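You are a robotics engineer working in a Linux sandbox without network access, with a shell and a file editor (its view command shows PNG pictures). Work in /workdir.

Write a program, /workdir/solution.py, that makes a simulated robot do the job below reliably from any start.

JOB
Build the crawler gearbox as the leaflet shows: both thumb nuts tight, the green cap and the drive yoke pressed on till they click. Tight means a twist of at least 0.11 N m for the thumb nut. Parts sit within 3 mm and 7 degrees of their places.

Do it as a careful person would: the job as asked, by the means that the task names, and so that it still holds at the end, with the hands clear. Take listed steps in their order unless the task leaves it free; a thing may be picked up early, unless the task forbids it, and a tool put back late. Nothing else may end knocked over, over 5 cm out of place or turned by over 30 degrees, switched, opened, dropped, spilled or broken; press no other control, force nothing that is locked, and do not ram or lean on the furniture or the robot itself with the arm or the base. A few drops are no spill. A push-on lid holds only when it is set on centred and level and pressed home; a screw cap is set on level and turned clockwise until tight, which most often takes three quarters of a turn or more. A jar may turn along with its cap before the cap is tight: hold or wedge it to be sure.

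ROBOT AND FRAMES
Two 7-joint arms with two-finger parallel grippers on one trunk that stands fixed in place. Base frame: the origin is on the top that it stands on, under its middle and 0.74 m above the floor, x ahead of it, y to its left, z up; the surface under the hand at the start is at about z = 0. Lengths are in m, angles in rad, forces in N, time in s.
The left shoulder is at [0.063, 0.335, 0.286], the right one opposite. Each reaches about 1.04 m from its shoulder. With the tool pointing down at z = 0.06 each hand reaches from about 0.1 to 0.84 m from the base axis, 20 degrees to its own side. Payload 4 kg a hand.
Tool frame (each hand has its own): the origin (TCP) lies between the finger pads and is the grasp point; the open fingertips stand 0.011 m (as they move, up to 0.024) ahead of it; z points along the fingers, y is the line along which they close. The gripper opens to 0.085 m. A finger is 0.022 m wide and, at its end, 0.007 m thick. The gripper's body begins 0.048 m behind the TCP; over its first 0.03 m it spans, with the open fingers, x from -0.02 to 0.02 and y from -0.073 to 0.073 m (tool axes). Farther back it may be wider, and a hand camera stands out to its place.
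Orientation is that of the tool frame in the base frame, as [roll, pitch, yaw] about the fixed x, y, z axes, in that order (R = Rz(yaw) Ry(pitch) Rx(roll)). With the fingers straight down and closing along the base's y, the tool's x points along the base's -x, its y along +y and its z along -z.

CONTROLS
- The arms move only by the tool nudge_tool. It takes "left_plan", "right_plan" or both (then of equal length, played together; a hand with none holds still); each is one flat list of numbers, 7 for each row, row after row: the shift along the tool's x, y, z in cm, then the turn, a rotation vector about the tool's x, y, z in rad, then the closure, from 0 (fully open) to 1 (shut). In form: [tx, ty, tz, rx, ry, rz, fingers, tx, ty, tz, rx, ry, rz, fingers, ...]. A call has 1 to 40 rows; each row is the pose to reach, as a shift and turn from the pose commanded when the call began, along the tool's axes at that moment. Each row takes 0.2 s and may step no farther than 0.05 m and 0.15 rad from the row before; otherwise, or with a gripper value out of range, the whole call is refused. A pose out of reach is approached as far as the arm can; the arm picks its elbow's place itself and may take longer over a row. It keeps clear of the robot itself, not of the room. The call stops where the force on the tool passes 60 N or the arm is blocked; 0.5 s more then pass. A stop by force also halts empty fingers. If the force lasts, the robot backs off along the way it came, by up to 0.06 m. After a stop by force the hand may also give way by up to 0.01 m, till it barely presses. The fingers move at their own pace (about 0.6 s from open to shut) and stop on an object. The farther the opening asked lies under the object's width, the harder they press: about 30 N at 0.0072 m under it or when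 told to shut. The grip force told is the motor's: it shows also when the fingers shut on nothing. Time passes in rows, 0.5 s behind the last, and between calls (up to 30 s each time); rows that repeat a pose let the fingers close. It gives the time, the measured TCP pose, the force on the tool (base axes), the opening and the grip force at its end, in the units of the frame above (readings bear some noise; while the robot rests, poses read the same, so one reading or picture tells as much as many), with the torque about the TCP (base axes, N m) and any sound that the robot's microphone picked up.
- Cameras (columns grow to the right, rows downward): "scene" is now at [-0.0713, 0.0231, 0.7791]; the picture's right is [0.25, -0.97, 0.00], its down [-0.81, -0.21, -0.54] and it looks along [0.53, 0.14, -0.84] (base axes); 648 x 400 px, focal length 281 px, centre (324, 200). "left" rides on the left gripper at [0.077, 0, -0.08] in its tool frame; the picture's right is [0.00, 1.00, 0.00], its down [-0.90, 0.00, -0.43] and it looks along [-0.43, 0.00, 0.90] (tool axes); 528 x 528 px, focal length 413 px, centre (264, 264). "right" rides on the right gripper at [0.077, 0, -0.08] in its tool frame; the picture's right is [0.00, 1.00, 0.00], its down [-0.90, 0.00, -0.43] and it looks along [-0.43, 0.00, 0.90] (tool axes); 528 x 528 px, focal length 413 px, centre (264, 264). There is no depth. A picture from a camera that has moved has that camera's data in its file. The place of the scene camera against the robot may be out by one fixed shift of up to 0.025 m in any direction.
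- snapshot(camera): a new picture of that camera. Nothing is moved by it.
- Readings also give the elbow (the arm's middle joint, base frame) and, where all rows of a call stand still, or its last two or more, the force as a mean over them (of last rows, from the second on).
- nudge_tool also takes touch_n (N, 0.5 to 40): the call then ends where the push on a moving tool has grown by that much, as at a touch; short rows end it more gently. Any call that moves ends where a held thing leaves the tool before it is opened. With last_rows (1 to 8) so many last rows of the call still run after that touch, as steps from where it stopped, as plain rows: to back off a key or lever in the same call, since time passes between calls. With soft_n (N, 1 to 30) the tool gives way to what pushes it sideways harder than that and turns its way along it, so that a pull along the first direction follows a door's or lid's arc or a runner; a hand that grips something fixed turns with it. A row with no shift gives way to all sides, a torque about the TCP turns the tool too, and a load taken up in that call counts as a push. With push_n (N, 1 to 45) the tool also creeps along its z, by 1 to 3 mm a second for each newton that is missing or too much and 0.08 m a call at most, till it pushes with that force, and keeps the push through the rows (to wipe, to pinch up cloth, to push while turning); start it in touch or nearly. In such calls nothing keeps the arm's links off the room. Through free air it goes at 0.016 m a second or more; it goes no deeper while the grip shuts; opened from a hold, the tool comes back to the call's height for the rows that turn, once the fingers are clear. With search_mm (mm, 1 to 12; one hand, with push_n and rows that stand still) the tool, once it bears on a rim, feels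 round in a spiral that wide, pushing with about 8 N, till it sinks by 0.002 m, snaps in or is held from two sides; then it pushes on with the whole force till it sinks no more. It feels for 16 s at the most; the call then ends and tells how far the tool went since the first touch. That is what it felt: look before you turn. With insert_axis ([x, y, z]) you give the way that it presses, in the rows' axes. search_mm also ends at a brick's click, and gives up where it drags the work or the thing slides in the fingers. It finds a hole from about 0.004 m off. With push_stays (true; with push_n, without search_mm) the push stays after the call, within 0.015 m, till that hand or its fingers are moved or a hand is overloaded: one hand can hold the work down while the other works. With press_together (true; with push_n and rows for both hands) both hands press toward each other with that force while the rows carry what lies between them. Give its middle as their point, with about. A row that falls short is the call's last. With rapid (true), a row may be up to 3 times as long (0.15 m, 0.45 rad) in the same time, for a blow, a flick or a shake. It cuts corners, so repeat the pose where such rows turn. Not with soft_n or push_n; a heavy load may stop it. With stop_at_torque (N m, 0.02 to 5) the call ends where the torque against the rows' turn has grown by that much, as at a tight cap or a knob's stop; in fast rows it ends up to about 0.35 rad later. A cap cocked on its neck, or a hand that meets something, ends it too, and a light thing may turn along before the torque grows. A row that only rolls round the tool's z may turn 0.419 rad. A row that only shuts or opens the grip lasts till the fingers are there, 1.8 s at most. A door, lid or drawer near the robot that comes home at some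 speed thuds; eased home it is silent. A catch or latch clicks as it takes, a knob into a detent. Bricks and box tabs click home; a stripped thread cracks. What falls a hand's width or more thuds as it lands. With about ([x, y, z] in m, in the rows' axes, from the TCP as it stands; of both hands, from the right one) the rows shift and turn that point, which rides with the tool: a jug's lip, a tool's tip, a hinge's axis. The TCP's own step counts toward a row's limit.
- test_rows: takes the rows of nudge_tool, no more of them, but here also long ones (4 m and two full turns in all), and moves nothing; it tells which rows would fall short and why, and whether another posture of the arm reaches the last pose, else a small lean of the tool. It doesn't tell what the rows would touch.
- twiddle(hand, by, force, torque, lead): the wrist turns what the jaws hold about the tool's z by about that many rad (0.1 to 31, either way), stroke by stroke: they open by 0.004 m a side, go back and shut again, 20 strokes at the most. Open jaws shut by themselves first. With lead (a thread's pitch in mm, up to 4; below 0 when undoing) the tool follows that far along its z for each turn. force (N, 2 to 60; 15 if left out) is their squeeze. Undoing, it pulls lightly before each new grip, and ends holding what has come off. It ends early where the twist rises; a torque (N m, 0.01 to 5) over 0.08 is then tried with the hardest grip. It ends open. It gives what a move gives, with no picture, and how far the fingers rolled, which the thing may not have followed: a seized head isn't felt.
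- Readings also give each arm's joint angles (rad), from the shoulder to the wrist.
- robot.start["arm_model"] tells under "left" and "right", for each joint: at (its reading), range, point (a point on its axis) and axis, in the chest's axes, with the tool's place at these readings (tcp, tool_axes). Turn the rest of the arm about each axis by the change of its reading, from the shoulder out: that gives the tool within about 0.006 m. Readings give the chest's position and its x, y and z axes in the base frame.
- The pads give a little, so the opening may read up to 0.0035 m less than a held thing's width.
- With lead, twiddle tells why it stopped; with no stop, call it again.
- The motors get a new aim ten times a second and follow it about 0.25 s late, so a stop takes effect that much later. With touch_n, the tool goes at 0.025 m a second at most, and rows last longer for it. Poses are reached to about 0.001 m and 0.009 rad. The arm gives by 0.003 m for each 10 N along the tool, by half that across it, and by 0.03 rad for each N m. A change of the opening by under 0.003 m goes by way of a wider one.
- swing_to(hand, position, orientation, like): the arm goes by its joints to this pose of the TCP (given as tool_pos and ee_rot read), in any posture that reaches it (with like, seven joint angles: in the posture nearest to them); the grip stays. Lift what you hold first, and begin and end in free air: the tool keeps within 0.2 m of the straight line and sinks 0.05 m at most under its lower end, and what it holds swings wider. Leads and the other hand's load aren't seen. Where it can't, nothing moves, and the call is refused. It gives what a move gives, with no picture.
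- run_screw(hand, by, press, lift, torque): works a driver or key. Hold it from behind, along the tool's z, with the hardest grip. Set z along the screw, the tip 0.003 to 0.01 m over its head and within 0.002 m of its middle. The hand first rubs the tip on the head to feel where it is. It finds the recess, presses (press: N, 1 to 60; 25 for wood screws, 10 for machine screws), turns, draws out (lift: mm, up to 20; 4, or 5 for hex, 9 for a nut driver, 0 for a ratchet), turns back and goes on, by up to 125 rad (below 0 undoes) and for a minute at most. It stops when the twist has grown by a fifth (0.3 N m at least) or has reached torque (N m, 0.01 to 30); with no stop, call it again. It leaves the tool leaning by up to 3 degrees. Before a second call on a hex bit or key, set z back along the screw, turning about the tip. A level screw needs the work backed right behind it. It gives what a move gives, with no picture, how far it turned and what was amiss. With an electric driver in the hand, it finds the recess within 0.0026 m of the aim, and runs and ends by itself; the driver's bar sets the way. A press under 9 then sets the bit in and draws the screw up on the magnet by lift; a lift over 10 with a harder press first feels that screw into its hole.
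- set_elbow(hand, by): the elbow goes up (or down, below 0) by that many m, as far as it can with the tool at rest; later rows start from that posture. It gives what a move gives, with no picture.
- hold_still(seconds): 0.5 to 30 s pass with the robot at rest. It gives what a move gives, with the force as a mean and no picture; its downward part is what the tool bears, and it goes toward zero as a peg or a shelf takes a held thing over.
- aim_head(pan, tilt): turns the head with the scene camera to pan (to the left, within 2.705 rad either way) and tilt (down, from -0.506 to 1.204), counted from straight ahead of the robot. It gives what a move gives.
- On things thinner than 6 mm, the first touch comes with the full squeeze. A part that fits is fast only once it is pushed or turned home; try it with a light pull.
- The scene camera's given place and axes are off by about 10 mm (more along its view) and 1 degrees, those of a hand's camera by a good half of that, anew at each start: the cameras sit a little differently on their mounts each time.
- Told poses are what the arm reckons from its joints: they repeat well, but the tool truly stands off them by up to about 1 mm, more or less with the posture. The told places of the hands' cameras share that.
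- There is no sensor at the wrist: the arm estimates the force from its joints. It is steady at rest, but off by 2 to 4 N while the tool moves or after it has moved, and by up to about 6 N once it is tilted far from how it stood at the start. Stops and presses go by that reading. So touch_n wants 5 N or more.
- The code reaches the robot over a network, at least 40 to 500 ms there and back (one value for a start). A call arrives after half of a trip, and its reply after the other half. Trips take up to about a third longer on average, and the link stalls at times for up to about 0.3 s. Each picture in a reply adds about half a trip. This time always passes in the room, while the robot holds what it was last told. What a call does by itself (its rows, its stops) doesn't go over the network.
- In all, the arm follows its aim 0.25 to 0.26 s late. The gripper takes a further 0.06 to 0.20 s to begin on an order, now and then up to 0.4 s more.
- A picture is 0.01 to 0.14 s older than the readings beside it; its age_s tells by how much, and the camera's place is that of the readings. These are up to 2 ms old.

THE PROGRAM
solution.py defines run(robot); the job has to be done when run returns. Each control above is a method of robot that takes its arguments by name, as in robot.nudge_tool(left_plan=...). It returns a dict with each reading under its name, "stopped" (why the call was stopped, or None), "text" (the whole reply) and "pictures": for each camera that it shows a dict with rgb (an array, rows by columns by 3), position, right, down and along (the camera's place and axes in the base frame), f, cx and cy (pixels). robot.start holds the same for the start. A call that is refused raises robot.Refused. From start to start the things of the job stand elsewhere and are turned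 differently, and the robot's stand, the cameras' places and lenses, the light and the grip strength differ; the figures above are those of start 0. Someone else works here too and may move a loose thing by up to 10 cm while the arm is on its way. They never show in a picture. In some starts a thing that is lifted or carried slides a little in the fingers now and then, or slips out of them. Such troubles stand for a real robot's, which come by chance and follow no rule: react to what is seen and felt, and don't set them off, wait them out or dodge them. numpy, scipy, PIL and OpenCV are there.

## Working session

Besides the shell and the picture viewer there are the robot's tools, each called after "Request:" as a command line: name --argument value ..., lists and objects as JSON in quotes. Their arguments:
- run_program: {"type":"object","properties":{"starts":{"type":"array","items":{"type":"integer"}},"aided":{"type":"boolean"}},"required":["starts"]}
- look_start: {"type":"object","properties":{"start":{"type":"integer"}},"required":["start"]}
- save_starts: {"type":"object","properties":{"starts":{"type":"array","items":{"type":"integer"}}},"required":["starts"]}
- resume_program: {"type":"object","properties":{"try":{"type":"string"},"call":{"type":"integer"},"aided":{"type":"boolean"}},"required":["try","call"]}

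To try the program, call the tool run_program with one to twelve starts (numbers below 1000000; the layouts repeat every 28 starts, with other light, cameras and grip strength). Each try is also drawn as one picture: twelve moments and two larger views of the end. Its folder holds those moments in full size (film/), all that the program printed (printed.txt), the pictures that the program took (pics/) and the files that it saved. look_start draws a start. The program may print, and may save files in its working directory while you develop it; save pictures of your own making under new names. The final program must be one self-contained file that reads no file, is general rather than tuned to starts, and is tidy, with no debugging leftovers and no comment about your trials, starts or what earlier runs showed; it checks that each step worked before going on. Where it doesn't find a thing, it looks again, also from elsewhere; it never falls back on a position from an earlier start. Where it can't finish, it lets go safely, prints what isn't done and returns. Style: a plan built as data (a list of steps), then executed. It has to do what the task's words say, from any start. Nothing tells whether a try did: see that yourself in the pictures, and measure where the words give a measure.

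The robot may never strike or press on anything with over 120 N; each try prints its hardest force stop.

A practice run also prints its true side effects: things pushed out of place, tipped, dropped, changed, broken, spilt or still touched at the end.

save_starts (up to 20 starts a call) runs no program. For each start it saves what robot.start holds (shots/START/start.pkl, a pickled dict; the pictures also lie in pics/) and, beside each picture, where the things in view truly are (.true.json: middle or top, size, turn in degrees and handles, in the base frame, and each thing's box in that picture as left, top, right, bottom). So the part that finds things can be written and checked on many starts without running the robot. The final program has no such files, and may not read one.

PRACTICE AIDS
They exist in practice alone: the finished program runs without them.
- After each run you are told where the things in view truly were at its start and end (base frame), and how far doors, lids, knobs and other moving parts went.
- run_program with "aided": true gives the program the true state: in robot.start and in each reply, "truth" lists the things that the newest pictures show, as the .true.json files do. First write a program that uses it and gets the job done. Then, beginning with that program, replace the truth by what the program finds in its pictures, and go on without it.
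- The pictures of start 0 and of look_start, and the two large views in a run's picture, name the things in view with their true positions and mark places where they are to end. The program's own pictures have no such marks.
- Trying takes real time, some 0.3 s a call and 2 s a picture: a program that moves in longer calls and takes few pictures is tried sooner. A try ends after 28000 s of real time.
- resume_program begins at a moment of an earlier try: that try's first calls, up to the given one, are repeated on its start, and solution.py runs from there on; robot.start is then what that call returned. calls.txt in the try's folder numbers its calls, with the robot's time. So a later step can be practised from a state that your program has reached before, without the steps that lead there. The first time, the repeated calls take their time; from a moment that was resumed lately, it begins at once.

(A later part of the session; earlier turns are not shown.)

```bash
cd /workdir && cat src/00_head* src/10_parts* src/20_vision*
```

```text
"""Builds the crawler gearbox as its leaflet shows.

Both hands survey the table and calibrate their cameras on the gearbox's base. Each step of
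PLAN then fetches one part, watches it in the fingers on its way, feels it onto its seat,
fastens it if it is a nut or a snap-on part, and checks the result in a picture.
"""

import itertools
import re
from dataclasses import astuple, dataclass, field, replace
from functools import cached_property, partial

import cv2
import numpy as np
from scipy import ndimage
from scipy.optimize import least_squares
from scipy.spatial import cKDTree
from scipy.spatial.transform import Rotation

MM = 0.001
AHEAD, LEFT, UP = np.eye(3)
ZERO = np.zeros(3)
QUARTER = np.pi / 2


class Trouble(Exception):
    """Something did not go as it should; the step may be tried again."""


def within(value, limits):
    return (value >= limits[0]) & (value <= limits[1])


def wrap(angle):
    return (angle + np.pi) % (2 * np.pi) - np.pi


def nearest(angle, period, wanted):
    """The angle, give or take whole periods, that lies nearest to the one wanted."""
    return angle + period * np.round((wanted - angle) / period)


def heading(angle):
    return np.stack([np.cos(angle), np.sin(angle), np.zeros_like(angle)], axis=-1)


CIRCLE = heading(np.arange(24) * np.pi / 12)


def spread(low, high, step=4 * MM):
    return np.linspace(low, high, int(np.ceil((high - low) / step)) + 1)


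def bearing_of(vector):
    return np.arctan2(vector[1], vector[0])


def turned(yaw, tilt=0.0):
    """Axes whose z is tilted from the upright toward the bearing yaw."""
    cy, sy, ct, st = np.cos(yaw), np.sin(yaw), np.cos(tilt), np.sin(tilt)
    return np.array([[cy * ct, -sy, cy * st], [sy * ct, cy, sy * st], [-st, 0.0, ct]])


def apart(one, other):
    """The level distance between two points."""
    return np.hypot(one[0] - other[0], one[1] - other[1])


@dataclass(frozen=True)
class Frame:
    """Where a thing is: the middle of its foot, and its axes."""
    origin: np.ndarray
    axes: np.ndarray

    @property
    def yaw(self):
        return bearing_of(self.axes[:, 1]) - np.pi / 2

    def at(self, local):
        return self.origin + np.asarray(local) @ self.axes.T

    def local(self, points):
        return (points - self.origin) @ self.axes

    def carrying(self, inner):
        """The frame that is given in this one's axes."""
        return Frame(self.at(inner.origin), self.axes @ inner.axes)

    def relative(self, other):
        """Another frame, given in this one's axes."""
        return Frame(self.local(other.origin), self.axes.T @ other.axes)

    def moved(self, shift):
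        return Frame(self.origin + shift, self.axes)


def cylinder(place, radius, height):
    """Points on the wall and the top of an upright cylinder."""
    circle = heading(spread(0, 2 * np.pi, 4 * MM / radius))
    wall = [place + radius * circle + z * UP for z in spread(0, height)]
    return np.concatenate(wall + [place + r * circle + height * UP for r in spread(0, radius)])


def block(place, length, width, height):
    """Points that fill a block standing on a place."""
    sides = spread(-length / 2, length / 2), spread(-width / 2, width / 2), spread(0, height, 6 * MM)
    return place + np.stack(np.meshgrid(*sides), axis=-1).reshape(-1, 3)


# ---------------------------------------------------------------------------
# The parts and the plan
# ---------------------------------------------------------------------------

RED, NOT_RED, WARM = (1, -1, 0), (-1, 1, 0), (1, 0, -1)
DARK, LIGHT = (-0.33, -0.33, -0.33), (0.33, 0.33, 0.33)
ANY = (-9, 9)


@dataclass(frozen=True)
class Edge:
    """An edge that shows in pictures, in mm. The tone is a mix of colours that is higher inside
    the edge than outside (None: any change). Of a circle "all" shows, or its "near" or "far"
    arc; a "wall" is a cylinder's two outlines from z up to top; a "line" runs along y."""
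    radius: float
    z: float
    tone: tuple = None
    arc: str = "all"
    teeth: int = 0
    top: float = 0.0
    x: float = 0.0
    y: float = 0.0


@dataclass(frozen=True)
class Patch:
    """How a part looks from afar: ranges of its tones, its width in mm and its middle's redness."""
    red: tuple
    blue: tuple
    light: tuple
    width: tuple = ANY
    middle: tuple = ANY

    def matches(self, view):
        """The pixels of a view that have its colour."""
        return np.all(list(map(within, view.tones, (self.red, self.blue, self.light))), axis=0)


@dataclass(frozen=True, eq=False)
class Kind:
    """A kind of part. Its body is made of discs (radius, from z, to z; in mm); the fingers take
    the first, with their tips at the height tip above its foot. Marks are edges that show only
    at times; signs are edges that tell its ends apart where its shape does not."""
    name: str
    width: float
    tip: float
    body: tuple
    edges: tuple
    patch: Patch
    rest: float = 0.0
    length: float = 0.0
    marks: tuple = ()
    signs: tuple = ()
    reversible: bool = False

    @cached_property
    def height(self):
        return max(top for _, _, top in self.body) * MM

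    @cached_property
    def hulls(self):
        """The corner points of each convex piece of its body."""
        box = np.array(list(itertools.product((-0.5, 0.5), (-0.5, 0.5), (0,)))) * (self.length, self.width, 0)
        return [np.concatenate([(box if self.length else radius * MM * CIRCLE) + z * MM * UP for z in ends])
                for radius, *ends in self.body]

    @cached_property
    def corners(self):
        return np.concatenate(self.hulls)

    @cached_property
    def reach(self):
        """How far it extends from its middle."""
        return np.linalg.norm(self.corners - self.height / 2 * UP, axis=1).max()

    @cached_property
    def skin(self):
        if self.length:
            return block(ZERO, self.length, self.width, self.height)
        return np.concatenate([cylinder(low * MM * UP, radius * MM, (top - low) * MM) for radius, low, top in self.body])


@dataclass(eq=False)
class Part:
    """A part on the table. One that is astray does not stand upright where parts are kept."""
    kind: Kind
    frame: Frame
    clarity: float = 0.0
    astray: bool = False
    examined: bool = False

    @property
    def outline(self):
        return self.frame.at(self.kind.skin)

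    @property
    def middle(self):
        return self.frame.at(self.kind.height / 2 * UP)


@dataclass(frozen=True)
class Step:
    """One part's way into the gearbox: its place along the base, the height of its foot when it
    is home, the height of the pin or pocket that it goes onto, and what makes it fast."""
    name: str
    kind: Kind
    x: float
    seat: float
    mouth: float
    fastening: str = None


def shaft(name, length, tone, patch, grooved):
    edges = (Edge(3, length), Edge(4, length - 1, tone, "far"), Edge(3.8, 17, tone, "wall", top=length - 2))
    groove = tuple(Edge(3.8, length - depth, None, "near") for depth in (4.4, 5.6) if grooved)
    return Kind(name, 8 * MM, (length - 18) * MM, ((4, length - 28, length), (4, 0, length - 28)), edges, patch,
                rest=6 * MM, marks=(Edge(4, 1, tone, "near"),), signs=groove, reversible=not grooved)


def rings(z):
    return tuple(Edge(radius, z, x=x / MM) for x in POCKETS for radius in (14.0, 11.65))


POCKETS = FIRST, MIDDLE, OUTPUT = -37.5 * MM, -7.5 * MM, 37.5 * MM
STUDS = (-82.5 * MM, 82.5 * MM)
SOCKETS = (-45 * MM, 0.0, 45 * MM)
SCREWS = tuple(Edge(3, z, DARK, x=x, y=y * side) for side in (-1, 1) for x, y, z in
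               ((-64.5, 23, 17.1), (65.5, 23, 17.1), (-102, 34, 9.1), (102, 34, 9.1)))
BASE_EDGES = SCREWS + rings(20)
PRONGS = tuple(edge for x in (-7, -4.7, 4.7, 7) for edge in (
    Edge(2.5, 24.3, arc="line", x=x), Edge(0, 15, arc="wall", top=21, x=x, y=-4.5),
    Edge(0, 15, arc="wall", top=21, x=x, y=4.5)))

BEARING = Kind("bearing", 22 * MM, 3.2 * MM, ((11, 0, 7),),
               (Edge(9, 7, RED), Edge(6.2, 7, NOT_RED)),
               Patch((0.25, 9), (-0.25, 0.3), ANY, (14, 27), (-9, 0.62)), reversible=True)
LONG_SHAFT = shaft("long shaft", 66, None, Patch((0.03, 0.25), (-0.1, 0.3), (-0.9, 9)), grooved=True)
SHORT_SHAFT = shaft("short shaft", 45, DARK, Patch((-0.1, 0.2), (-0.05, 0.35), (-9, -0.3)), grooved=False)
OUTPUT_SHAFT = shaft("output shaft", 56, WARM, Patch((0.08, 0.5), (-1.2, -0.2), ANY), grooved=True)
SMALL_GEAR = Kind("small gear", 20 * MM, 3 * MM, ((10.7, 0, 15),),
                  (Edge(4.8, 14.6, DARK), Edge(7.2, 14.5, LIGHT, "near"),
                   Edge(11.1, 13.6, WARM, "far", 16), Edge(11.1, 1, WARM, "near", 16)),
                  Patch((0.1, 0.45), (-1.2, -0.35), ANY, (20, 34)), reversible=True)
IDLER_GEAR = Kind("idler gear", 39 * MM, 3 * MM, ((20.7, 0, 15),),
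                  (Edge(4.3, 14.5, DARK), Edge(8.75, 14.6, LIGHT, "near"), Edge(14.85, 13.8, DARK, "far"),
                   Edge(21.3, 13.8, LIGHT, "all", 32)),
                  Patch((0.06, 0.25), (-0.15, 0.06), (0.0, 9), (37, 52)), reversible=True)
LARGE_GEAR = Kind("large gear", 49 * MM, 3 * MM, ((25.5, 0, 15),),
                  (Edge(4.5, 14.7, DARK), Edge(8.7, 14.7, LIGHT, "near"), Edge(19.4, 14.3, None, "far"),
                   Edge(25.8, 14.3, DARK, "far", 40), Edge(25.9, 1.3, DARK, "near", 40)),
                  Patch((-0.05, 0.15), (0.07, 0.3), (-9, -0.3), (44, 62)), reversible=True)
SPACER = Kind("spacer", 15 * MM, 6 * MM, ((7.6, 0, 24),),
              (Edge(3.6, 24), Edge(7.8, 24, RED, "far"), Edge(7.8, 4, RED, "wall", top=22),
               Edge(7.6, 0, RED, "near")),
              Patch((0.25, 9), (-0.25, 0.3), ANY, (14, 30), (0.42, 9)), reversible=True)
BRIDGE = Kind("bridge", 34 * MM, 1 * MM, ((17, 0, 8),),
              rings(9.7) + tuple(Edge(3.4, 6, DARK, x=x / MM) for x in STUDS),
              Patch((-9, -0.1), (0.25, 9), ANY), rest=11 * MM, length=190 * MM)
NUT = Kind("thumb nut", 24 * MM, 7 * MM, ((11.8, 7, 17), (6.5, 0, 7)),
           (Edge(3.25, 17.2, DARK), Edge(11.85, 17.2, DARK, "far", 30), Edge(11.8, 7, DARK, "near", 30)),
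           Patch((-0.05, 0.15), (0.05, 0.3), (-9, -0.45), (19, 31)))
SPUR_GEAR = Kind("spur gear", 49 * MM, 2.5 * MM, ((25.2, 0, 12),),
                 (Edge(4.1, 11.3, DARK), Edge(8.5, 11.3, LIGHT, "near"), Edge(19.9, 10.5, DARK, "far"),
                  Edge(25.5, 10.5, WARM, "far", 62), Edge(25.4, 1, WARM, "near", 62)),
                 Patch((0.4, 9), (-1.2, -0.25), ANY, (45, 62)), reversible=True)
YOKE = Kind("drive yoke", 17 * MM, 3 * MM, ((8.5, 0, 13.3), (6.5, 13.3, 24.3)),
            (Edge(8.55, 13.3), Edge(8.1, 0, None, "near"), Edge(8.5, 2, None, "wall", top=12)),
            Patch((0.03, 0.18), (0.02, 0.18), (-0.45, 9), (12, 26)), marks=PRONGS)
CAP = Kind("green cap", 18 * MM, 4 * MM, ((8.9, 0, 13), (7.4, 13, 15)),
           (Edge(8.85, 13, None, "far"), Edge(7.15, 15), Edge(8.7, -0.3, None, "near"),
            Edge(8.85, 2, None, "wall", top=12)),
           Patch((-0.9, -0.2), (-0.7, -0.12), ANY, (16, 28)), signs=(Edge(4.2, 0, DARK), Edge(7.15, 15)))
LOOSE_KINDS = (BEARING, SMALL_GEAR, IDLER_GEAR, LARGE_GEAR, SPACER, NUT, SPUR_GEAR, YOKE, CAP)

PLAN = [
    Step("first lower bearing", BEARING, FIRST, 16 * MM, 20 * MM),
    Step("middle lower bearing", BEARING, MIDDLE, 16 * MM, 20 * MM),
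    Step("output lower bearing", BEARING, OUTPUT, 16 * MM, 20 * MM),
    Step("long shaft", LONG_SHAFT, FIRST, 8 * MM, 23 * MM),
    Step("short shaft", SHORT_SHAFT, MIDDLE, 8 * MM, 23 * MM),
    Step("output shaft", OUTPUT_SHAFT, OUTPUT, 8 * MM, 23 * MM),
    Step("small gear", SMALL_GEAR, FIRST, 23 * MM, 74 * MM),
    Step("idler gear", IDLER_GEAR, MIDDLE, 23 * MM, 53 * MM),
    Step("large gear", LARGE_GEAR, OUTPUT, 23 * MM, 64 * MM),
    Step("first spacer", SPACER, STUDS[0], 16 * MM, 62 * MM),
    Step("second spacer", SPACER, STUDS[1], 16 * MM, 62 * MM),
    Step("bridge", BRIDGE, 0.0, 40 * MM, 74 * MM),
    Step("first upper bearing", BEARING, FIRST, 46 * MM, 74 * MM),
    Step("middle upper bearing", BEARING, MIDDLE, 46 * MM, 53 * MM),
    Step("output upper bearing", BEARING, OUTPUT, 46 * MM, 64 * MM),
    Step("first thumb nut", NUT, STUDS[0], 46 * MM, 62 * MM, "screw"),
    Step("second thumb nut", NUT, STUDS[1], 46 * MM, 62 * MM, "screw"),
    Step("spur gear", SPUR_GEAR, FIRST, 53 * MM, 74 * MM),
    Step("drive yoke", YOKE, OUTPUT, 53 * MM, 64 * MM, "snap"),
    Step("green cap", CAP, FIRST, 65 * MM, 74 * MM, "snap"),
]


# ---------------------------------------------------------------------------
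# Pictures
# ---------------------------------------------------------------------------

class View:
    """A hand camera's picture, with the camera's place corrected by the hand's mount."""

    def __init__(self, picture, mount):
        self.rgb = picture["rgb"]
        self.image = cv2.GaussianBlur(self.rgb.astype(np.float32), (0, 0), 0.6)
        self.focal = picture["f"]
        self.centre = np.array([picture["cx"], picture["cy"]]) - 0.5
        axes = np.stack([picture["right"], picture["down"], picture["along"]], axis=1)
        self.told = Frame(np.array(picture["position"], float), Rotation.from_matrix(axes).as_matrix())
        self.set_mount(mount)

    def set_mount(self, mount):
        self.eye = self.told.at(mount[:3])
        self.axes = self.told.axes @ Rotation.from_rotvec(mount[3:]).as_matrix()

    def project(self, points):
        local = (points - self.eye) @ self.axes
        return self.centre + self.focal * local[..., :2] / np.maximum(local[..., 2:], 1e-3)

    def on_level(self, pixels, z):
        """The points at height z that are seen at these pixels."""
        flat = (np.asarray(pixels, float) - self.centre) / self.focal
        rays = np.concatenate([flat, np.ones_like(flat[..., :1])], axis=-1) @ self.axes.T
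        return self.eye + rays * (z - self.eye[2]) / np.minimum(rays[..., 2:], -1e-3)

    def shows(self, pixels, border=3):
        size = np.array(self.rgb.shape[1::-1])
        return np.all((pixels >= border) & (pixels < size - 1 - border), axis=-1)

    def lookup(self, layer, pixels):
        """A layer's values at these pixels; zero outside the picture."""
        seen = self.shows(pixels, 0)
        columns, rows = np.moveaxis(np.rint(pixels * seen[..., None]).astype(int), -1, 0)
        return layer[rows, columns] * seen

    def sample(self, pixels):
        flat = pixels.reshape(-1, pixels.shape[-2], 2).astype(np.float32)
        values = cv2.remap(self.image, flat, None, cv2.INTER_CUBIC, borderMode=cv2.BORDER_REPLICATE)
        return values.reshape(pixels.shape[:-1] + (3,))

    @cached_property
    def tones(self):
        """Redness, blueness and lightness of each pixel, as log ratios to the table's own."""
        logs = np.log(cv2.GaussianBlur(self.image, (0, 0), 0.7) + 4)
        red, blue, light = logs[..., 0] - logs[..., 1], logs[..., 2] - logs[..., 1], logs[..., 1]
        table = ((red > -0.3) & (red < -0.03) & (blue > -0.2) & (blue < 0.12)
                 & (red + 0.6 * blue < -0.075) & (light > 3.8))
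        if table.sum() < 500:
            table = np.ones_like(table)
        return tuple(tone - np.median(tone[table]) for tone in (red, blue, light))

    @cached_property
    def bare_table(self):
        red, blue, light = self.tones
        return (np.hypot(red, blue) < 0.06) & (light > -1.0)


# ---------------------------------------------------------------------------
# Fitting a known shape to the edges in pictures
# ---------------------------------------------------------------------------

def trace(edge, eye):
    """Points along an edge with outward normals and tangents, all in the part's own frame."""
    centre, radius = np.array([edge.x, edge.y, edge.z]) * MM, edge.radius * MM
    if edge.arc == "line":
        points = centre + np.linspace(-radius, radius, 6)[:, None] * LEFT
        return points[:, None], np.tile(AHEAD, (6, 1)), np.tile(LEFT, (6, 1))
    toward = bearing_of(eye - centre)
    grazing = np.arccos(min(1.0, radius / max(apart(eye, centre), 1e-6)))
    if edge.arc == "wall":
        count = 14 if grazing > 1.0 else 0
        rise = np.tile(np.linspace(0, (edge.top - edge.z) * MM, count), 2)
        normals = heading(toward + np.repeat([grazing, -grazing], count))
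        points = centre + radius * normals + rise[:, None] * UP
        return points[:, None], normals, np.tile(UP, (2 * count, 1))
    count = edge.teeth or 40
    angles = np.arange(count) * 2 * np.pi / count
    near = np.abs(wrap(angles - toward)) < grazing
    angles = angles[{"all": near | ~near, "near": near, "far": ~near}[edge.arc]]
    across = np.linspace(-np.pi, np.pi, 9) / count if edge.teeth else np.zeros(1)
    return centre + radius * heading(angles[:, None] + across), heading(angles), heading(angles + QUARTER)


def sight(view, edge, frame):
    """The points of an edge that lie in a view, and the outward direction in the picture at each."""
    points, normals, tangents = trace(edge, frame.local(view.eye))
    points = frame.at(points)
    middle = points[:, points.shape[1] // 2]
    pixels = view.project(middle)
    along = view.project(middle + 1e-4 * tangents @ frame.axes.T) - pixels
    outward = np.stack([along[:, 1], -along[:, 0]], axis=1)
    outward /= np.linalg.norm(outward, axis=1, keepdims=True) + 1e-12
    away = view.project(middle + 1e-4 * normals @ frame.axes.T) - pixels
    outward *= np.sign((away * outward).sum(axis=1, keepdims=True))
    seen = view.shows(pixels)
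    return points[seen], outward[seen]


def slopes_at(view, edge, pixels, outward):
    """The picture's slope across an edge, for each of its points and each of the places tried.
    Of a toothed edge the tips count."""
    inner, outer = (view.sample(pixels + side * outward[:, None, None]) for side in (-0.5, 0.5))
    if edge.tone is None:
        return np.linalg.norm(inner[:, 0] - outer[:, 0], axis=-1) / 1.7
    return (inner @ np.float32(edge.tone)).max(axis=1) - (outer @ np.float32(edge.tone)).max(axis=1)


def sightings_of(views, edges, frame):
    found = [(view, edge, *sight(view, edge, frame)) for view in views for edge in edges]
    return [item for item in found if len(item[2])]


def votes(views, edges, frame, moves):
    """How well the edges meet those in the views, for each of these shifts of their frame."""
    total = np.zeros(len(moves))
    for view, edge, points, outward in sightings_of(views, edges, frame):
        slopes = slopes_at(view, edge, view.project(points[:, :, None] + moves), outward)
        total += np.sqrt(np.clip(slopes, 0, 40)).sum(axis=0)
    return total


def fit(views, edges, frame, motions, span=3 * MM):
    """Move a shape by the given motions till its edges lie on those in the views. The first
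    two motions are searched over the span. Gives its frame and the share of edge points met."""
    motions = np.array(motions, float)
    if span:
        pixel = min(np.linalg.norm(view.eye - frame.origin) / view.focal for view in views)
        searched = motions[:2, :3]
        moves = np.array(list(itertools.product(spread(-span, span, pixel), repeat=len(searched)))) @ searched
        frame = frame.moved(moves[votes(views, edges, frame, moves).argmax()])

    share = 0.0
    for reach, scale in ((3, 1.5), (2.5, 1.0), (2, 0.6), (2, 0.4), (2, 0.4)):
        offsets, rates, slopes = np.arange(-reach, reach + 0.1, 0.5), [], []
        for view, edge, points, outward in sightings_of(views, edges, frame):
            middle = points[:, points.shape[1] // 2]
            nudged = [middle + 1e-5 * (m[:3] + np.cross(m[3:], middle - frame.origin)) for m in motions]
            rates += list(1e5 * ((view.project(np.array(nudged)) - view.project(middle)) * outward).sum(axis=2).T)
            pixels = view.project(points)[:, :, None] + outward[:, None, None] * offsets[:, None]
            slopes += list(slopes_at(view, edge, pixels, outward))
        if len(rates) < 8:
            return frame, 0.0
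        rates, slopes = np.array(rates), np.array(slopes)
        rows, peak = np.arange(len(slopes)), slopes[:, 1:-1].argmax(axis=1) + 1
        before, top, after = (slopes[rows, peak + i] for i in (-1, 0, 1))
        real = (top >= before) & (top >= after) & (top > 2.0)
        misses = offsets[peak] + 0.25 * (before - after) / np.minimum(before - 2 * top + after, -1e-6)
        misses = np.where(real, misses, 0.0)
        weights = real * np.clip(top / 8, 0, 1) / (1 + (misses / scale) ** 2)
        normal = rates.T @ (rates * weights[:, None]) + np.eye(len(motions)) / (2 * MM) ** 2
        twist = np.linalg.solve(normal, rates.T @ (weights * misses)) @ motions
        frame = Frame(frame.origin + twist[:3], Rotation.from_rotvec(twist[3:]).as_matrix() @ frame.axes)
        share = np.mean(real & (np.abs(misses) < 0.9))
    return frame, share


def shifts(*directions):
    return [np.concatenate([direction, ZERO]) for direction in directions]


def turns(lever, *axes):
    """Turns, scaled so that one unit of each moves a point at the lever's distance by one unit."""
    return [np.concatenate([ZERO, axis / lever]) for axis in axes]
```

```bash
cd /workdir && cat src/25_find* src/27_strays* src/30_table*
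```

```text
# ---------------------------------------------------------------------------
# Finding things from afar
# ---------------------------------------------------------------------------

def blobs(view, mask, thinnest=2):
    """The mask's connected regions that lie wholly in the picture, each with its convex hull."""
    mask = cv2.morphologyEx(mask.astype(np.uint8), cv2.MORPH_CLOSE, np.ones((3, 3), np.uint8))
    mask = ndimage.binary_opening(mask, np.ones((thinnest, thinnest)))
    count, labels, stats, _ = cv2.connectedComponentsWithStats(mask.astype(np.uint8))
    for label in range(1, count):
        x, y, width, height, area = stats[label]
        if area >= 40 and view.shows(np.array([[x, y], [x + width, y + height]]), 1).all():
            region = labels == label
            yield region, cv2.convexHull(cv2.findNonZero(region.astype(np.uint8)))[:, 0]


def find_loose(view):
    """The loose parts that a view shows standing on the bare table."""
    red, blue, light = view.tones
    vivid = (np.abs(red) > 0.22) | (blue < -0.3)
    regions = list(blobs(view, vivid))
    regions += [blob for blob in blobs(view, ~view.bare_table) if vivid[blob[0]].mean() < 0.08]
    found = []
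    for region, hull in regions:
        moments, sides = cv2.moments(hull), cv2.minAreaRect(hull)[1]
        area = moments["m00"] + cv2.arcLength(hull, True) / 2
        if moments["m00"] < 20 or region.sum() < 0.4 * area or max(sides) > 2.2 * min(sides):
            continue
        pixel = np.array([moments["m10"], moments["m01"]]) / moments["m00"]
        ray = view.on_level(pixel, 8 * MM) - view.eye
        depth, distance = ray @ view.axes[:, 2], np.linalg.norm(ray)
        if ray[2] > -0.55 * distance:
            continue
        width = 2 * np.sqrt(area / np.pi * depth / distance) * depth / view.focal / MM
        middle = view.lookup(red, pixel + np.linspace(0.1, 0.6, 6)[:, None, None] * (hull - pixel)).mean()
        looks = (*(np.median(tone[region]) for tone in (red, blue, light)), width, middle)
        alike = [Part(kind, Frame(view.on_level(pixel, max(7 * MM, 0.55 * kind.height)) * (1, 1, 0), np.eye(3)),
                      clarity=(ray[2] / distance) ** 2 / distance)
                 for kind in LOOSE_KINDS if all(map(within, looks, astuple(kind.patch)))]
        if alike:
            part = max(alike, key=lambda part: fit([view], part.kind.edges, part.frame, shifts(AHEAD, LEFT))[1])
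            around = view.project(part.frame.at((part.kind.width / 2 + 12 * MM) * CIRCLE))
            if view.lookup(view.bare_table, around).mean() > 0.45:
                found.append(part)
    return found


def find_slab(view, mask, z, length, width):
    """The frame of a level slab of this size that the mask shows around height z, or None."""
    for _, hull in blobs(view, mask, thinnest=5):
        outline = view.on_level(hull, z)[:, :2].astype(np.float32)
        (x, y), sides, angle = cv2.minAreaRect(outline / MM)
        if within(max(sides) - length / MM, (-10, 22)) and within(min(sides) - width / MM, (-5, 12)):
            yaw = np.radians(angle) + (0 if sides[0] > sides[1] else QUARTER)
            return Frame(np.array([x, y, 0.0]) * MM, turned(yaw))
    return None


def find_plate(view, edges, foot, z, width):
    """The frame of the blue plate of this width, turned the way that its rings lie, or None."""
    red, blue, _ = view.tones
    slab = find_slab(view, (red < -0.1) & (blue > 0.25), foot + z, 190 * MM, width)
    if slab is None:
        return None
    frame = slab.moved(foot * UP)
    middle_ring = [edge for edge in edges if edge.x == MIDDLE / MM]
    both_ways = [edge for edge in edges if edge not in middle_ring]
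    for span in (6 * MM, 4 * MM, 3 * MM):
        frame, share = fit([view], both_ways, frame, shifts(AHEAD, LEFT, UP) + turns(0.08, UP), span)
    ways = frame, Frame(frame.origin, turned(frame.yaw + np.pi))
    frame = max(ways, key=lambda way: fit([view], middle_ring, way, shifts(AHEAD, LEFT), 0)[1])
    return frame if share > 0.4 else None


def find_base(view):
    return find_plate(view, BASE_EDGES, 0.0, 12 * MM, 60 * MM)


def find_bridge(view):
    frame = find_plate(view, BRIDGE.edges, BRIDGE.rest, 4 * MM, BRIDGE.width)
    return [Part(BRIDGE, frame)] if frame else []


def find_rack(view):
    red, blue, light = view.tones
    grey = within(red, (0.04, 0.2)) & within(blue, (0.045, 0.22)) & (light < 0.1)
    return find_slab(view, grey, 3 * MM, 141 * MM, 43 * MM)


def find_shafts(views, rack):
    """The shafts in the rack's sockets: the brass one, and of the others the dark one is short."""
    found = []
    for x in SOCKETS:
        place = rack.at([x, 0, LONG_SHAFT.rest])
        column = place + np.linspace(25 * MM, 42 * MM, 9)[:, None] * UP
        tones = [[np.median(view.lookup(tone, view.project(column))) for tone in view.tones] for view in views]
        found.append((np.median(tones, axis=0), Frame(place, np.eye(3))))
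    brass, *others = sorted(found, key=lambda item: item[0][1])
    dark, silver = sorted(others, key=lambda item: item[0][2])
    return [Part(OUTPUT_SHAFT, brass[1]), Part(SHORT_SHAFT, dark[1]), Part(LONG_SHAFT, silver[1])]


def find_prongs(views, frame):
    """The yoke's frame, turned so that its x runs from prong to prong."""
    ways = [Frame(frame.origin, turned(yaw)) for yaw in np.radians(np.arange(0, 180, 3))]
    frame = max(ways, key=lambda way: votes(views, PRONGS, way, np.zeros((1, 3)))[0])
    return fit(views, YOKE.edges + PRONGS, frame, shifts(AHEAD, LEFT) + turns(8 * MM, UP), 0)[0]


def sits_at(views, kind, seat):
    """Whether the views show a part of this kind in its seat, by its edges and by its colour."""
    frame, share = fit(views, kind.edges, seat, shifts(AHEAD, LEFT, UP), 2 * MM)
    radius, _, top = kind.body[0]
    face = frame.at(top * MM * UP + np.linspace(0.5, 0.9, 5)[:, None, None] * radius * MM * CIRCLE)
    coloured = np.mean([view.lookup(kind.patch.matches(view), view.project(face)) for view in views])
    sits_at.last = (frame.origin - seat.origin)[2], share, coloured
    return share > 0.4 and coloured > 0.2 and np.linalg.norm(frame.origin - seat.origin) < 3 * MM


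def screw_sightings(view, base):
    """The base's screws that show clearly in a view, as their places on the base and pixels."""
    base, _ = fit([view], BASE_EDGES, base, shifts(AHEAD, LEFT, UP) + turns(0.08, UP), 2 * MM)
    for screw in SCREWS:
        frame, share = fit([view], [screw], base, shifts(AHEAD, LEFT), 1 * MM)
        place = np.array([screw.x, screw.y, screw.z]) * MM
        pixel = view.project(frame.at(place))
        if share > 0.7 and view.shows(pixel, 12):
            yield view, place, pixel


def calibrate(sightings, base):
    """The camera's mount and the base's frame that explain all sightings of the base's screws."""
    views = {view for view, _, _ in sightings}
    if len(views) < 3 or len(sightings) < 14:
        raise Trouble("the base's screws are not seen well enough")

    def misses(values):
        frame = Frame(values[6:9], turned(values[9]))
        for view in views:
            view.set_mount(values[:6])
        priors = [values[:3] / (20 * MM), values[3:6] / 0.03, [values[8] / (0.5 * MM)]]
        return np.concatenate([view.project(frame.at(place)) - pixel for view, place, pixel in sightings] + priors)

    guess = np.concatenate([np.zeros(6), base.origin, [base.yaw]])
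    result = least_squares(misses, guess, loss="soft_l1", f_scale=0.5, x_scale=0.01)
    if np.median(np.abs(result.fun)) > 0.6:
        raise Trouble("the views of the base do not agree")
    return result.x[:6], Frame(result.x[6:9], turned(result.x[9]))


# ---------------------------------------------------------------------------
# Finding a part that has fallen and lies anyhow
# ---------------------------------------------------------------------------

@dataclass
class Novelty:
    """What is new in a view, and where known things may hide more of it."""
    view: View
    region: np.ndarray
    hidden: np.ndarray
    corner: np.ndarray = field(default_factory=lambda: np.zeros(2, int))

    @classmethod
    def besides(cls, view, known):
        """Whatever a view shows besides the bare table and these points."""
        pixels = view.project(known)
        columns, rows = np.rint(pixels[view.shows(pixels, 0)]).astype(int).T
        free = np.ones(view.bare_table.shape, np.uint8)
        free[rows, columns] = 0
        hidden = cv2.distanceTransform(free, cv2.DIST_L2, 3) < 3.5 * MM * view.focal / view.eye[2]
        return cls(view, ~view.bare_table & ~hidden, hidden)

    @classmethod
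    def since(cls, view, earlier, known):
        """Whatever has come into a view, besides these points, since an earlier view from nearly
        the same place: the pixels whose tones lie outside those that were around them."""
        pixels = np.indices(view.bare_table.shape)[::-1].transpose(1, 2, 0)
        pixels = earlier.project(view.on_level(pixels, 25 * MM))
        changed = np.zeros_like(view.bare_table)
        for now, before, allowed in zip(view.tones, earlier.tones, (0.06, 0.07, 0.35)):
            low, high = (earlier.lookup(extreme(before, np.ones((5, 5))), pixels) for extreme in (cv2.erode, cv2.dilate))
            changed |= np.maximum(low - now, now - high) > allowed + 0.15 * np.abs(now)
        novelty = cls.besides(view, known)
        return replace(novelty, region=novelty.region & changed & earlier.shows(pixels))

    def pieces(self, kind):
        """The regions whose size and colour may be this kind of part's, each with its place."""
        length, width, thickness = np.sort(np.ptp(kind.corners, axis=0))[::-1]
        coloured = kind.patch.matches(self.view)
        for region, hull in blobs(self.view, self.region, thinnest=3):
            place = self.view.on_level(hull.mean(axis=0), 12 * MM)
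            pixel = (place - self.view.eye) @ self.view.axes[:, 2] / self.view.focal
            fits = within(region.sum() * pixel ** 2, (0.3 * width * thickness, 3 * length * width))
            if fits and coloured[region].mean() > 0.12:
                yield region, place

    def around(self, kind, place):
        """The piece of it that may belong to a part at about this place, or None."""
        regions = [region for region, spot in self.pieces(kind) if apart(spot, place) < kind.reach + 10 * MM]
        if not regions:
            return None
        region = ndimage.binary_fill_holes(np.any(regions, axis=0))
        middle = np.array(ndimage.center_of_mass(region)[::-1])
        half = 2 * kind.reach * self.view.focal / np.linalg.norm(place - self.view.eye) + 8
        low, high = np.maximum(middle - half, 0).astype(int), (middle + half).astype(int)
        window = np.s_[low[1]:high[1], low[0]:high[0]]
        return Novelty(self.view, region[window], self.hidden[window], low)

    def overlap(self, kind, frame):
        """The share that this region and the part's outline have in common."""
        drawn = np.zeros(self.region.shape, np.uint8)
        for hull in kind.hulls:
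            pixels = 16 * (self.view.project(frame.at(hull)) - self.corner)
            cv2.fillConvexPoly(drawn, cv2.convexHull(pixels.astype(np.int32)), 1, shift=4)
        drawn = drawn.view(bool)
        return np.count_nonzero(drawn & self.region) / np.count_nonzero(self.region | drawn & ~self.hidden)


def meeting_point(novelties):
    """The point nearest to the lines of sight through the regions' middles."""
    normal, right = np.zeros((3, 3)), np.zeros(3)
    for novelty in novelties:
        view, pixel = novelty.view, novelty.corner + ndimage.center_of_mass(novelty.region)[::-1]
        ray = view.on_level(pixel, 0.0) - view.eye
        across = np.eye(3) - np.outer(ray, ray) / (ray @ ray)
        normal, right = normal + across, right + across @ view.eye
    return np.linalg.lstsq(normal, right, rcond=None)[0]


def climb(score, values, steps):
    """Change one value at a time, by ever smaller steps, while the score grows."""
    best, steps = score(values), np.diag(steps)[np.nonzero(steps)]
    for scale in (1, 0.5, 0.25, 0.12):
        start = None
        while best != start:
            start = best
            for step in np.concatenate([steps, -steps]) * scale:
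                if (value := score(values + step)) > best:
                    best, values = value, values + step
    return best, values


def find_stray(kind, novelties, views):
    """The part whose outline explains what is new in several views, or None. Poses in which a
    part can rest, on an end or on its side, and most of all on the table, are preferred."""
    def frame_of(values, grounded):
        axes = turned(*values[3:])
        frame = Frame(values[:3] - kind.height / 2 * axes[:, 2], axes)
        return frame.moved(-grounded * frame.at(kind.corners)[:, 2].min() * UP)

    def overlap(values, grounded):
        frame = frame_of(values, grounded)
        return np.mean([novelty.overlap(kind, frame) for novelty in novelties])

    middle, options = meeting_point(novelties), []
    guesses = [(tilt, True, grounded) for tilt in (0, QUARTER, np.pi) for grounded in (True, False)]
    guesses += [(tilt, False, False) for tilt in (0.4, 1.0, np.pi - 1.0, np.pi - 0.4)]
    for tilt, resting, grounded in guesses:
        if tilt > QUARTER and kind.reversible or tilt > 0.4 and kind is BRIDGE:
            continue
        score = partial(overlap, grounded=grounded)
        start = max((np.append(middle, [yaw, tilt]) for yaw in np.arange(24) * np.pi / 12), key=score)
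        steps = np.array([2 * MM, 2 * MM, 2 * MM * (not grounded), 0.2, 0.2 * (not resting)])
        for half_turn in (0, np.pi):
            share, values = climb(score, start + (0, 0, 0, half_turn, 0), steps)
            options.append((share + 0.02 * resting + 0.03 * grounded, grounded, values))
    share, grounded, values = max(options, key=lambda option: option[0])
    if share < 0.62:
        return None
    frame = frame_of(values, grounded)
    if kind.signs:
        moves = np.array(list(itertools.product((-0.6, 0, 0.6), (-0.6, 0, 0.6), spread(-1.5, 1.5, 0.3)))) * MM
        ways = frame, frame_of(values * (1, 1, 1, 1, -1) + (0, 0, 0, np.pi, np.pi), grounded)
        frame = max(ways, key=lambda way: votes(views, kind.signs, way, moves @ way.axes.T).max())
    stands = grounded and frame.axes[2, 2] > 0.999 and kind is not BRIDGE
    return Part(kind, frame, astray=not stands, examined=True)


# ---------------------------------------------------------------------------
# What stands on the table
# ---------------------------------------------------------------------------

CELL = 5 * MM
SHOULDERS = {"left": np.array([0.063, 0.335, 0.286]), "right": np.array([0.063, -0.335, 0.286])}


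def robot_body():
    """The head's post with its foot and its overhanging plate, and the arms' pedestals,
    with some of the distance that the robot keeps from itself."""
    return np.concatenate([cylinder(ZERO, 0.052, 0.012), cylinder(ZERO, 0.04, 0.5),
                           block(np.array([0.04, 0, 0.08]), 0.08, 0.05, 0.03)]
                          + [cylinder(place * (1, 1, 0), 0.062, 0.35) for place in SHOULDERS.values()])


def fixtures(base, rack, stand):
    """The gearbox's base with its rings and studs, the shafts' rack and the bridge's stand."""
    pieces = [(base, block(ZERO, 0.216, 0.08, 8 * MM)), (base, block(ZERO, 0.19, 0.06, 16 * MM)),
              (rack, block(ZERO, 0.14, 0.044, 6 * MM)), (stand, block(ZERO, 0.12, 0.012, 5 * MM))]
    pieces += [(base, cylinder(x * AHEAD, 14 * MM, 20 * MM)) for x in POCKETS]
    pieces += [(base, cylinder(x * AHEAD, 3 * MM, 62 * MM)) for x in STUDS]
    pieces += [(rack, cylinder(x * AHEAD, 8 * MM, 18 * MM)) for x in SOCKETS]
    pieces += [(stand, block(x * AHEAD, 0.012, 0.042, BRIDGE.rest)) for x in (-0.062, 0.062)]
    return np.concatenate([frame.at(points) for frame, points in pieces])


class Table:
    """The loose parts, the parts built in so far, and all else that the hands must keep clear of."""

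    def __init__(self):
        x, y = np.meshgrid(np.arange(-0.1, 0.75, CELL), np.arange(-0.6, 0.6, CELL), indexing="ij")
        self.cells = np.stack([x, y, np.zeros_like(x)], axis=-1)
        self.loose, self.built = [], []
        self.fixed, self.clutter = robot_body(), np.zeros((0, 3))
        self.rests = {}

    def listed(self, kind):
        return [part for part in self.loose if part.kind is kind]

    def covers(self, place):
        return within(place[:2], (self.cells[0, 0, :2], self.cells[-1, -1, :2])).all()

    def lacks(self, kind):
        known = sum(part.kind is kind for part in self.loose + self.built)
        return known < sum(step.kind is kind for step in PLAN)

    def map_out(self, views, base, rack):
        """Whatever hides the table and is no part of the job counts as an obstacle: a sheet of
        paper behind the base as a leaflet that leans back, anything else that is wide as a wall."""
        bare, paper = np.zeros((2,) + self.cells.shape[:2], bool)
        for view in views:
            red, blue, light = view.tones
            pixels = view.project(self.cells)
            bare |= view.lookup(view.bare_table, pixels)
            paper |= view.lookup((red > 0.06) & (np.abs(blue) < 0.12) & (light > -0.15), pixels)
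        self.rests = {part.kind: part.frame for part in self.loose if part.kind.rest}
        stand = self.rests[BRIDGE].moved(-BRIDGE.rest * UP)
        self.fixed = np.concatenate([robot_body(), fixtures(base, rack, stand)])
        known = cKDTree(self.points()[:, :2]).query(self.cells[..., :2], distance_upper_bound=0.012)[0] < 0.012
        other = ndimage.binary_opening(~bare & ~known, np.ones((2, 2)))
        leaflet = other & ndimage.binary_closing(paper, np.ones((7, 7))) & (self.cells[..., 0] > base.origin[0])
        leaflet = ndimage.binary_opening(leaflet, np.ones((9, 15)))
        behind = np.cumsum(np.cumsum(leaflet, axis=0) > 0, axis=0) * CELL
        slope = ndimage.maximum_filter(2.75 * behind, size=(3, 7))
        sheet = within(slope, (CELL, 0.32))
        wide = ndimage.binary_opening(ndimage.maximum_filter(other, 3), np.ones((27, 27))) & (slope == 0)
        wall = wide & ~ndimage.binary_erosion(wide)
        high = [self.cells[sheet] + (slope[sheet, None] - drop) * UP for drop in (0.0, 0.007)]
        high += [self.cells[wall] + z * UP for z in spread(0.04, 0.36, 0.01)]
        self.fixed = np.concatenate([self.fixed] + high)
        self.clutter = np.concatenate([self.cells[other] + z * UP for z in (0.0, 0.01, 0.02, 0.03)])

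    def note(self, view):
        """Bring the list of loose parts up to date with a view."""
        for part in list(self.loose):
            spot = part.middle + 0.4 * part.kind.width * CIRCLE
            if view.lookup(view.bare_table, view.project(spot)).all() and not part.kind.rest:
                self.loose.remove(part)
        bridge_is_in = any(part.kind is BRIDGE for part in self.built)
        for new in find_loose(view) + ([] if bridge_is_in else find_bridge(view)):
            same = [part for part in self.loose if apart(part.middle, new.middle) < 14 * MM
                    or part.kind is new.kind is BRIDGE]
            if not same:
                self.loose.append(new)
                away = np.linalg.norm((self.clutter - new.middle)[:, :2], axis=1) > new.kind.reach + 8 * MM
                self.clutter = self.clutter[away]
            elif not same[0].examined and (new.clarity > 0.8 * same[0].clarity or new.kind is same[0].kind):
                same[0].kind, same[0].frame = new.kind, new.frame
                same[0].clarity = max(same[0].clarity, new.clarity)

    def points(self, without=None):
        parts = [part.outline for part in self.loose + self.built if part is not without]
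        return np.concatenate([self.fixed, self.clutter] + parts)

    def obstacles(self, without=None):
        return cKDTree(self.points(without))
```

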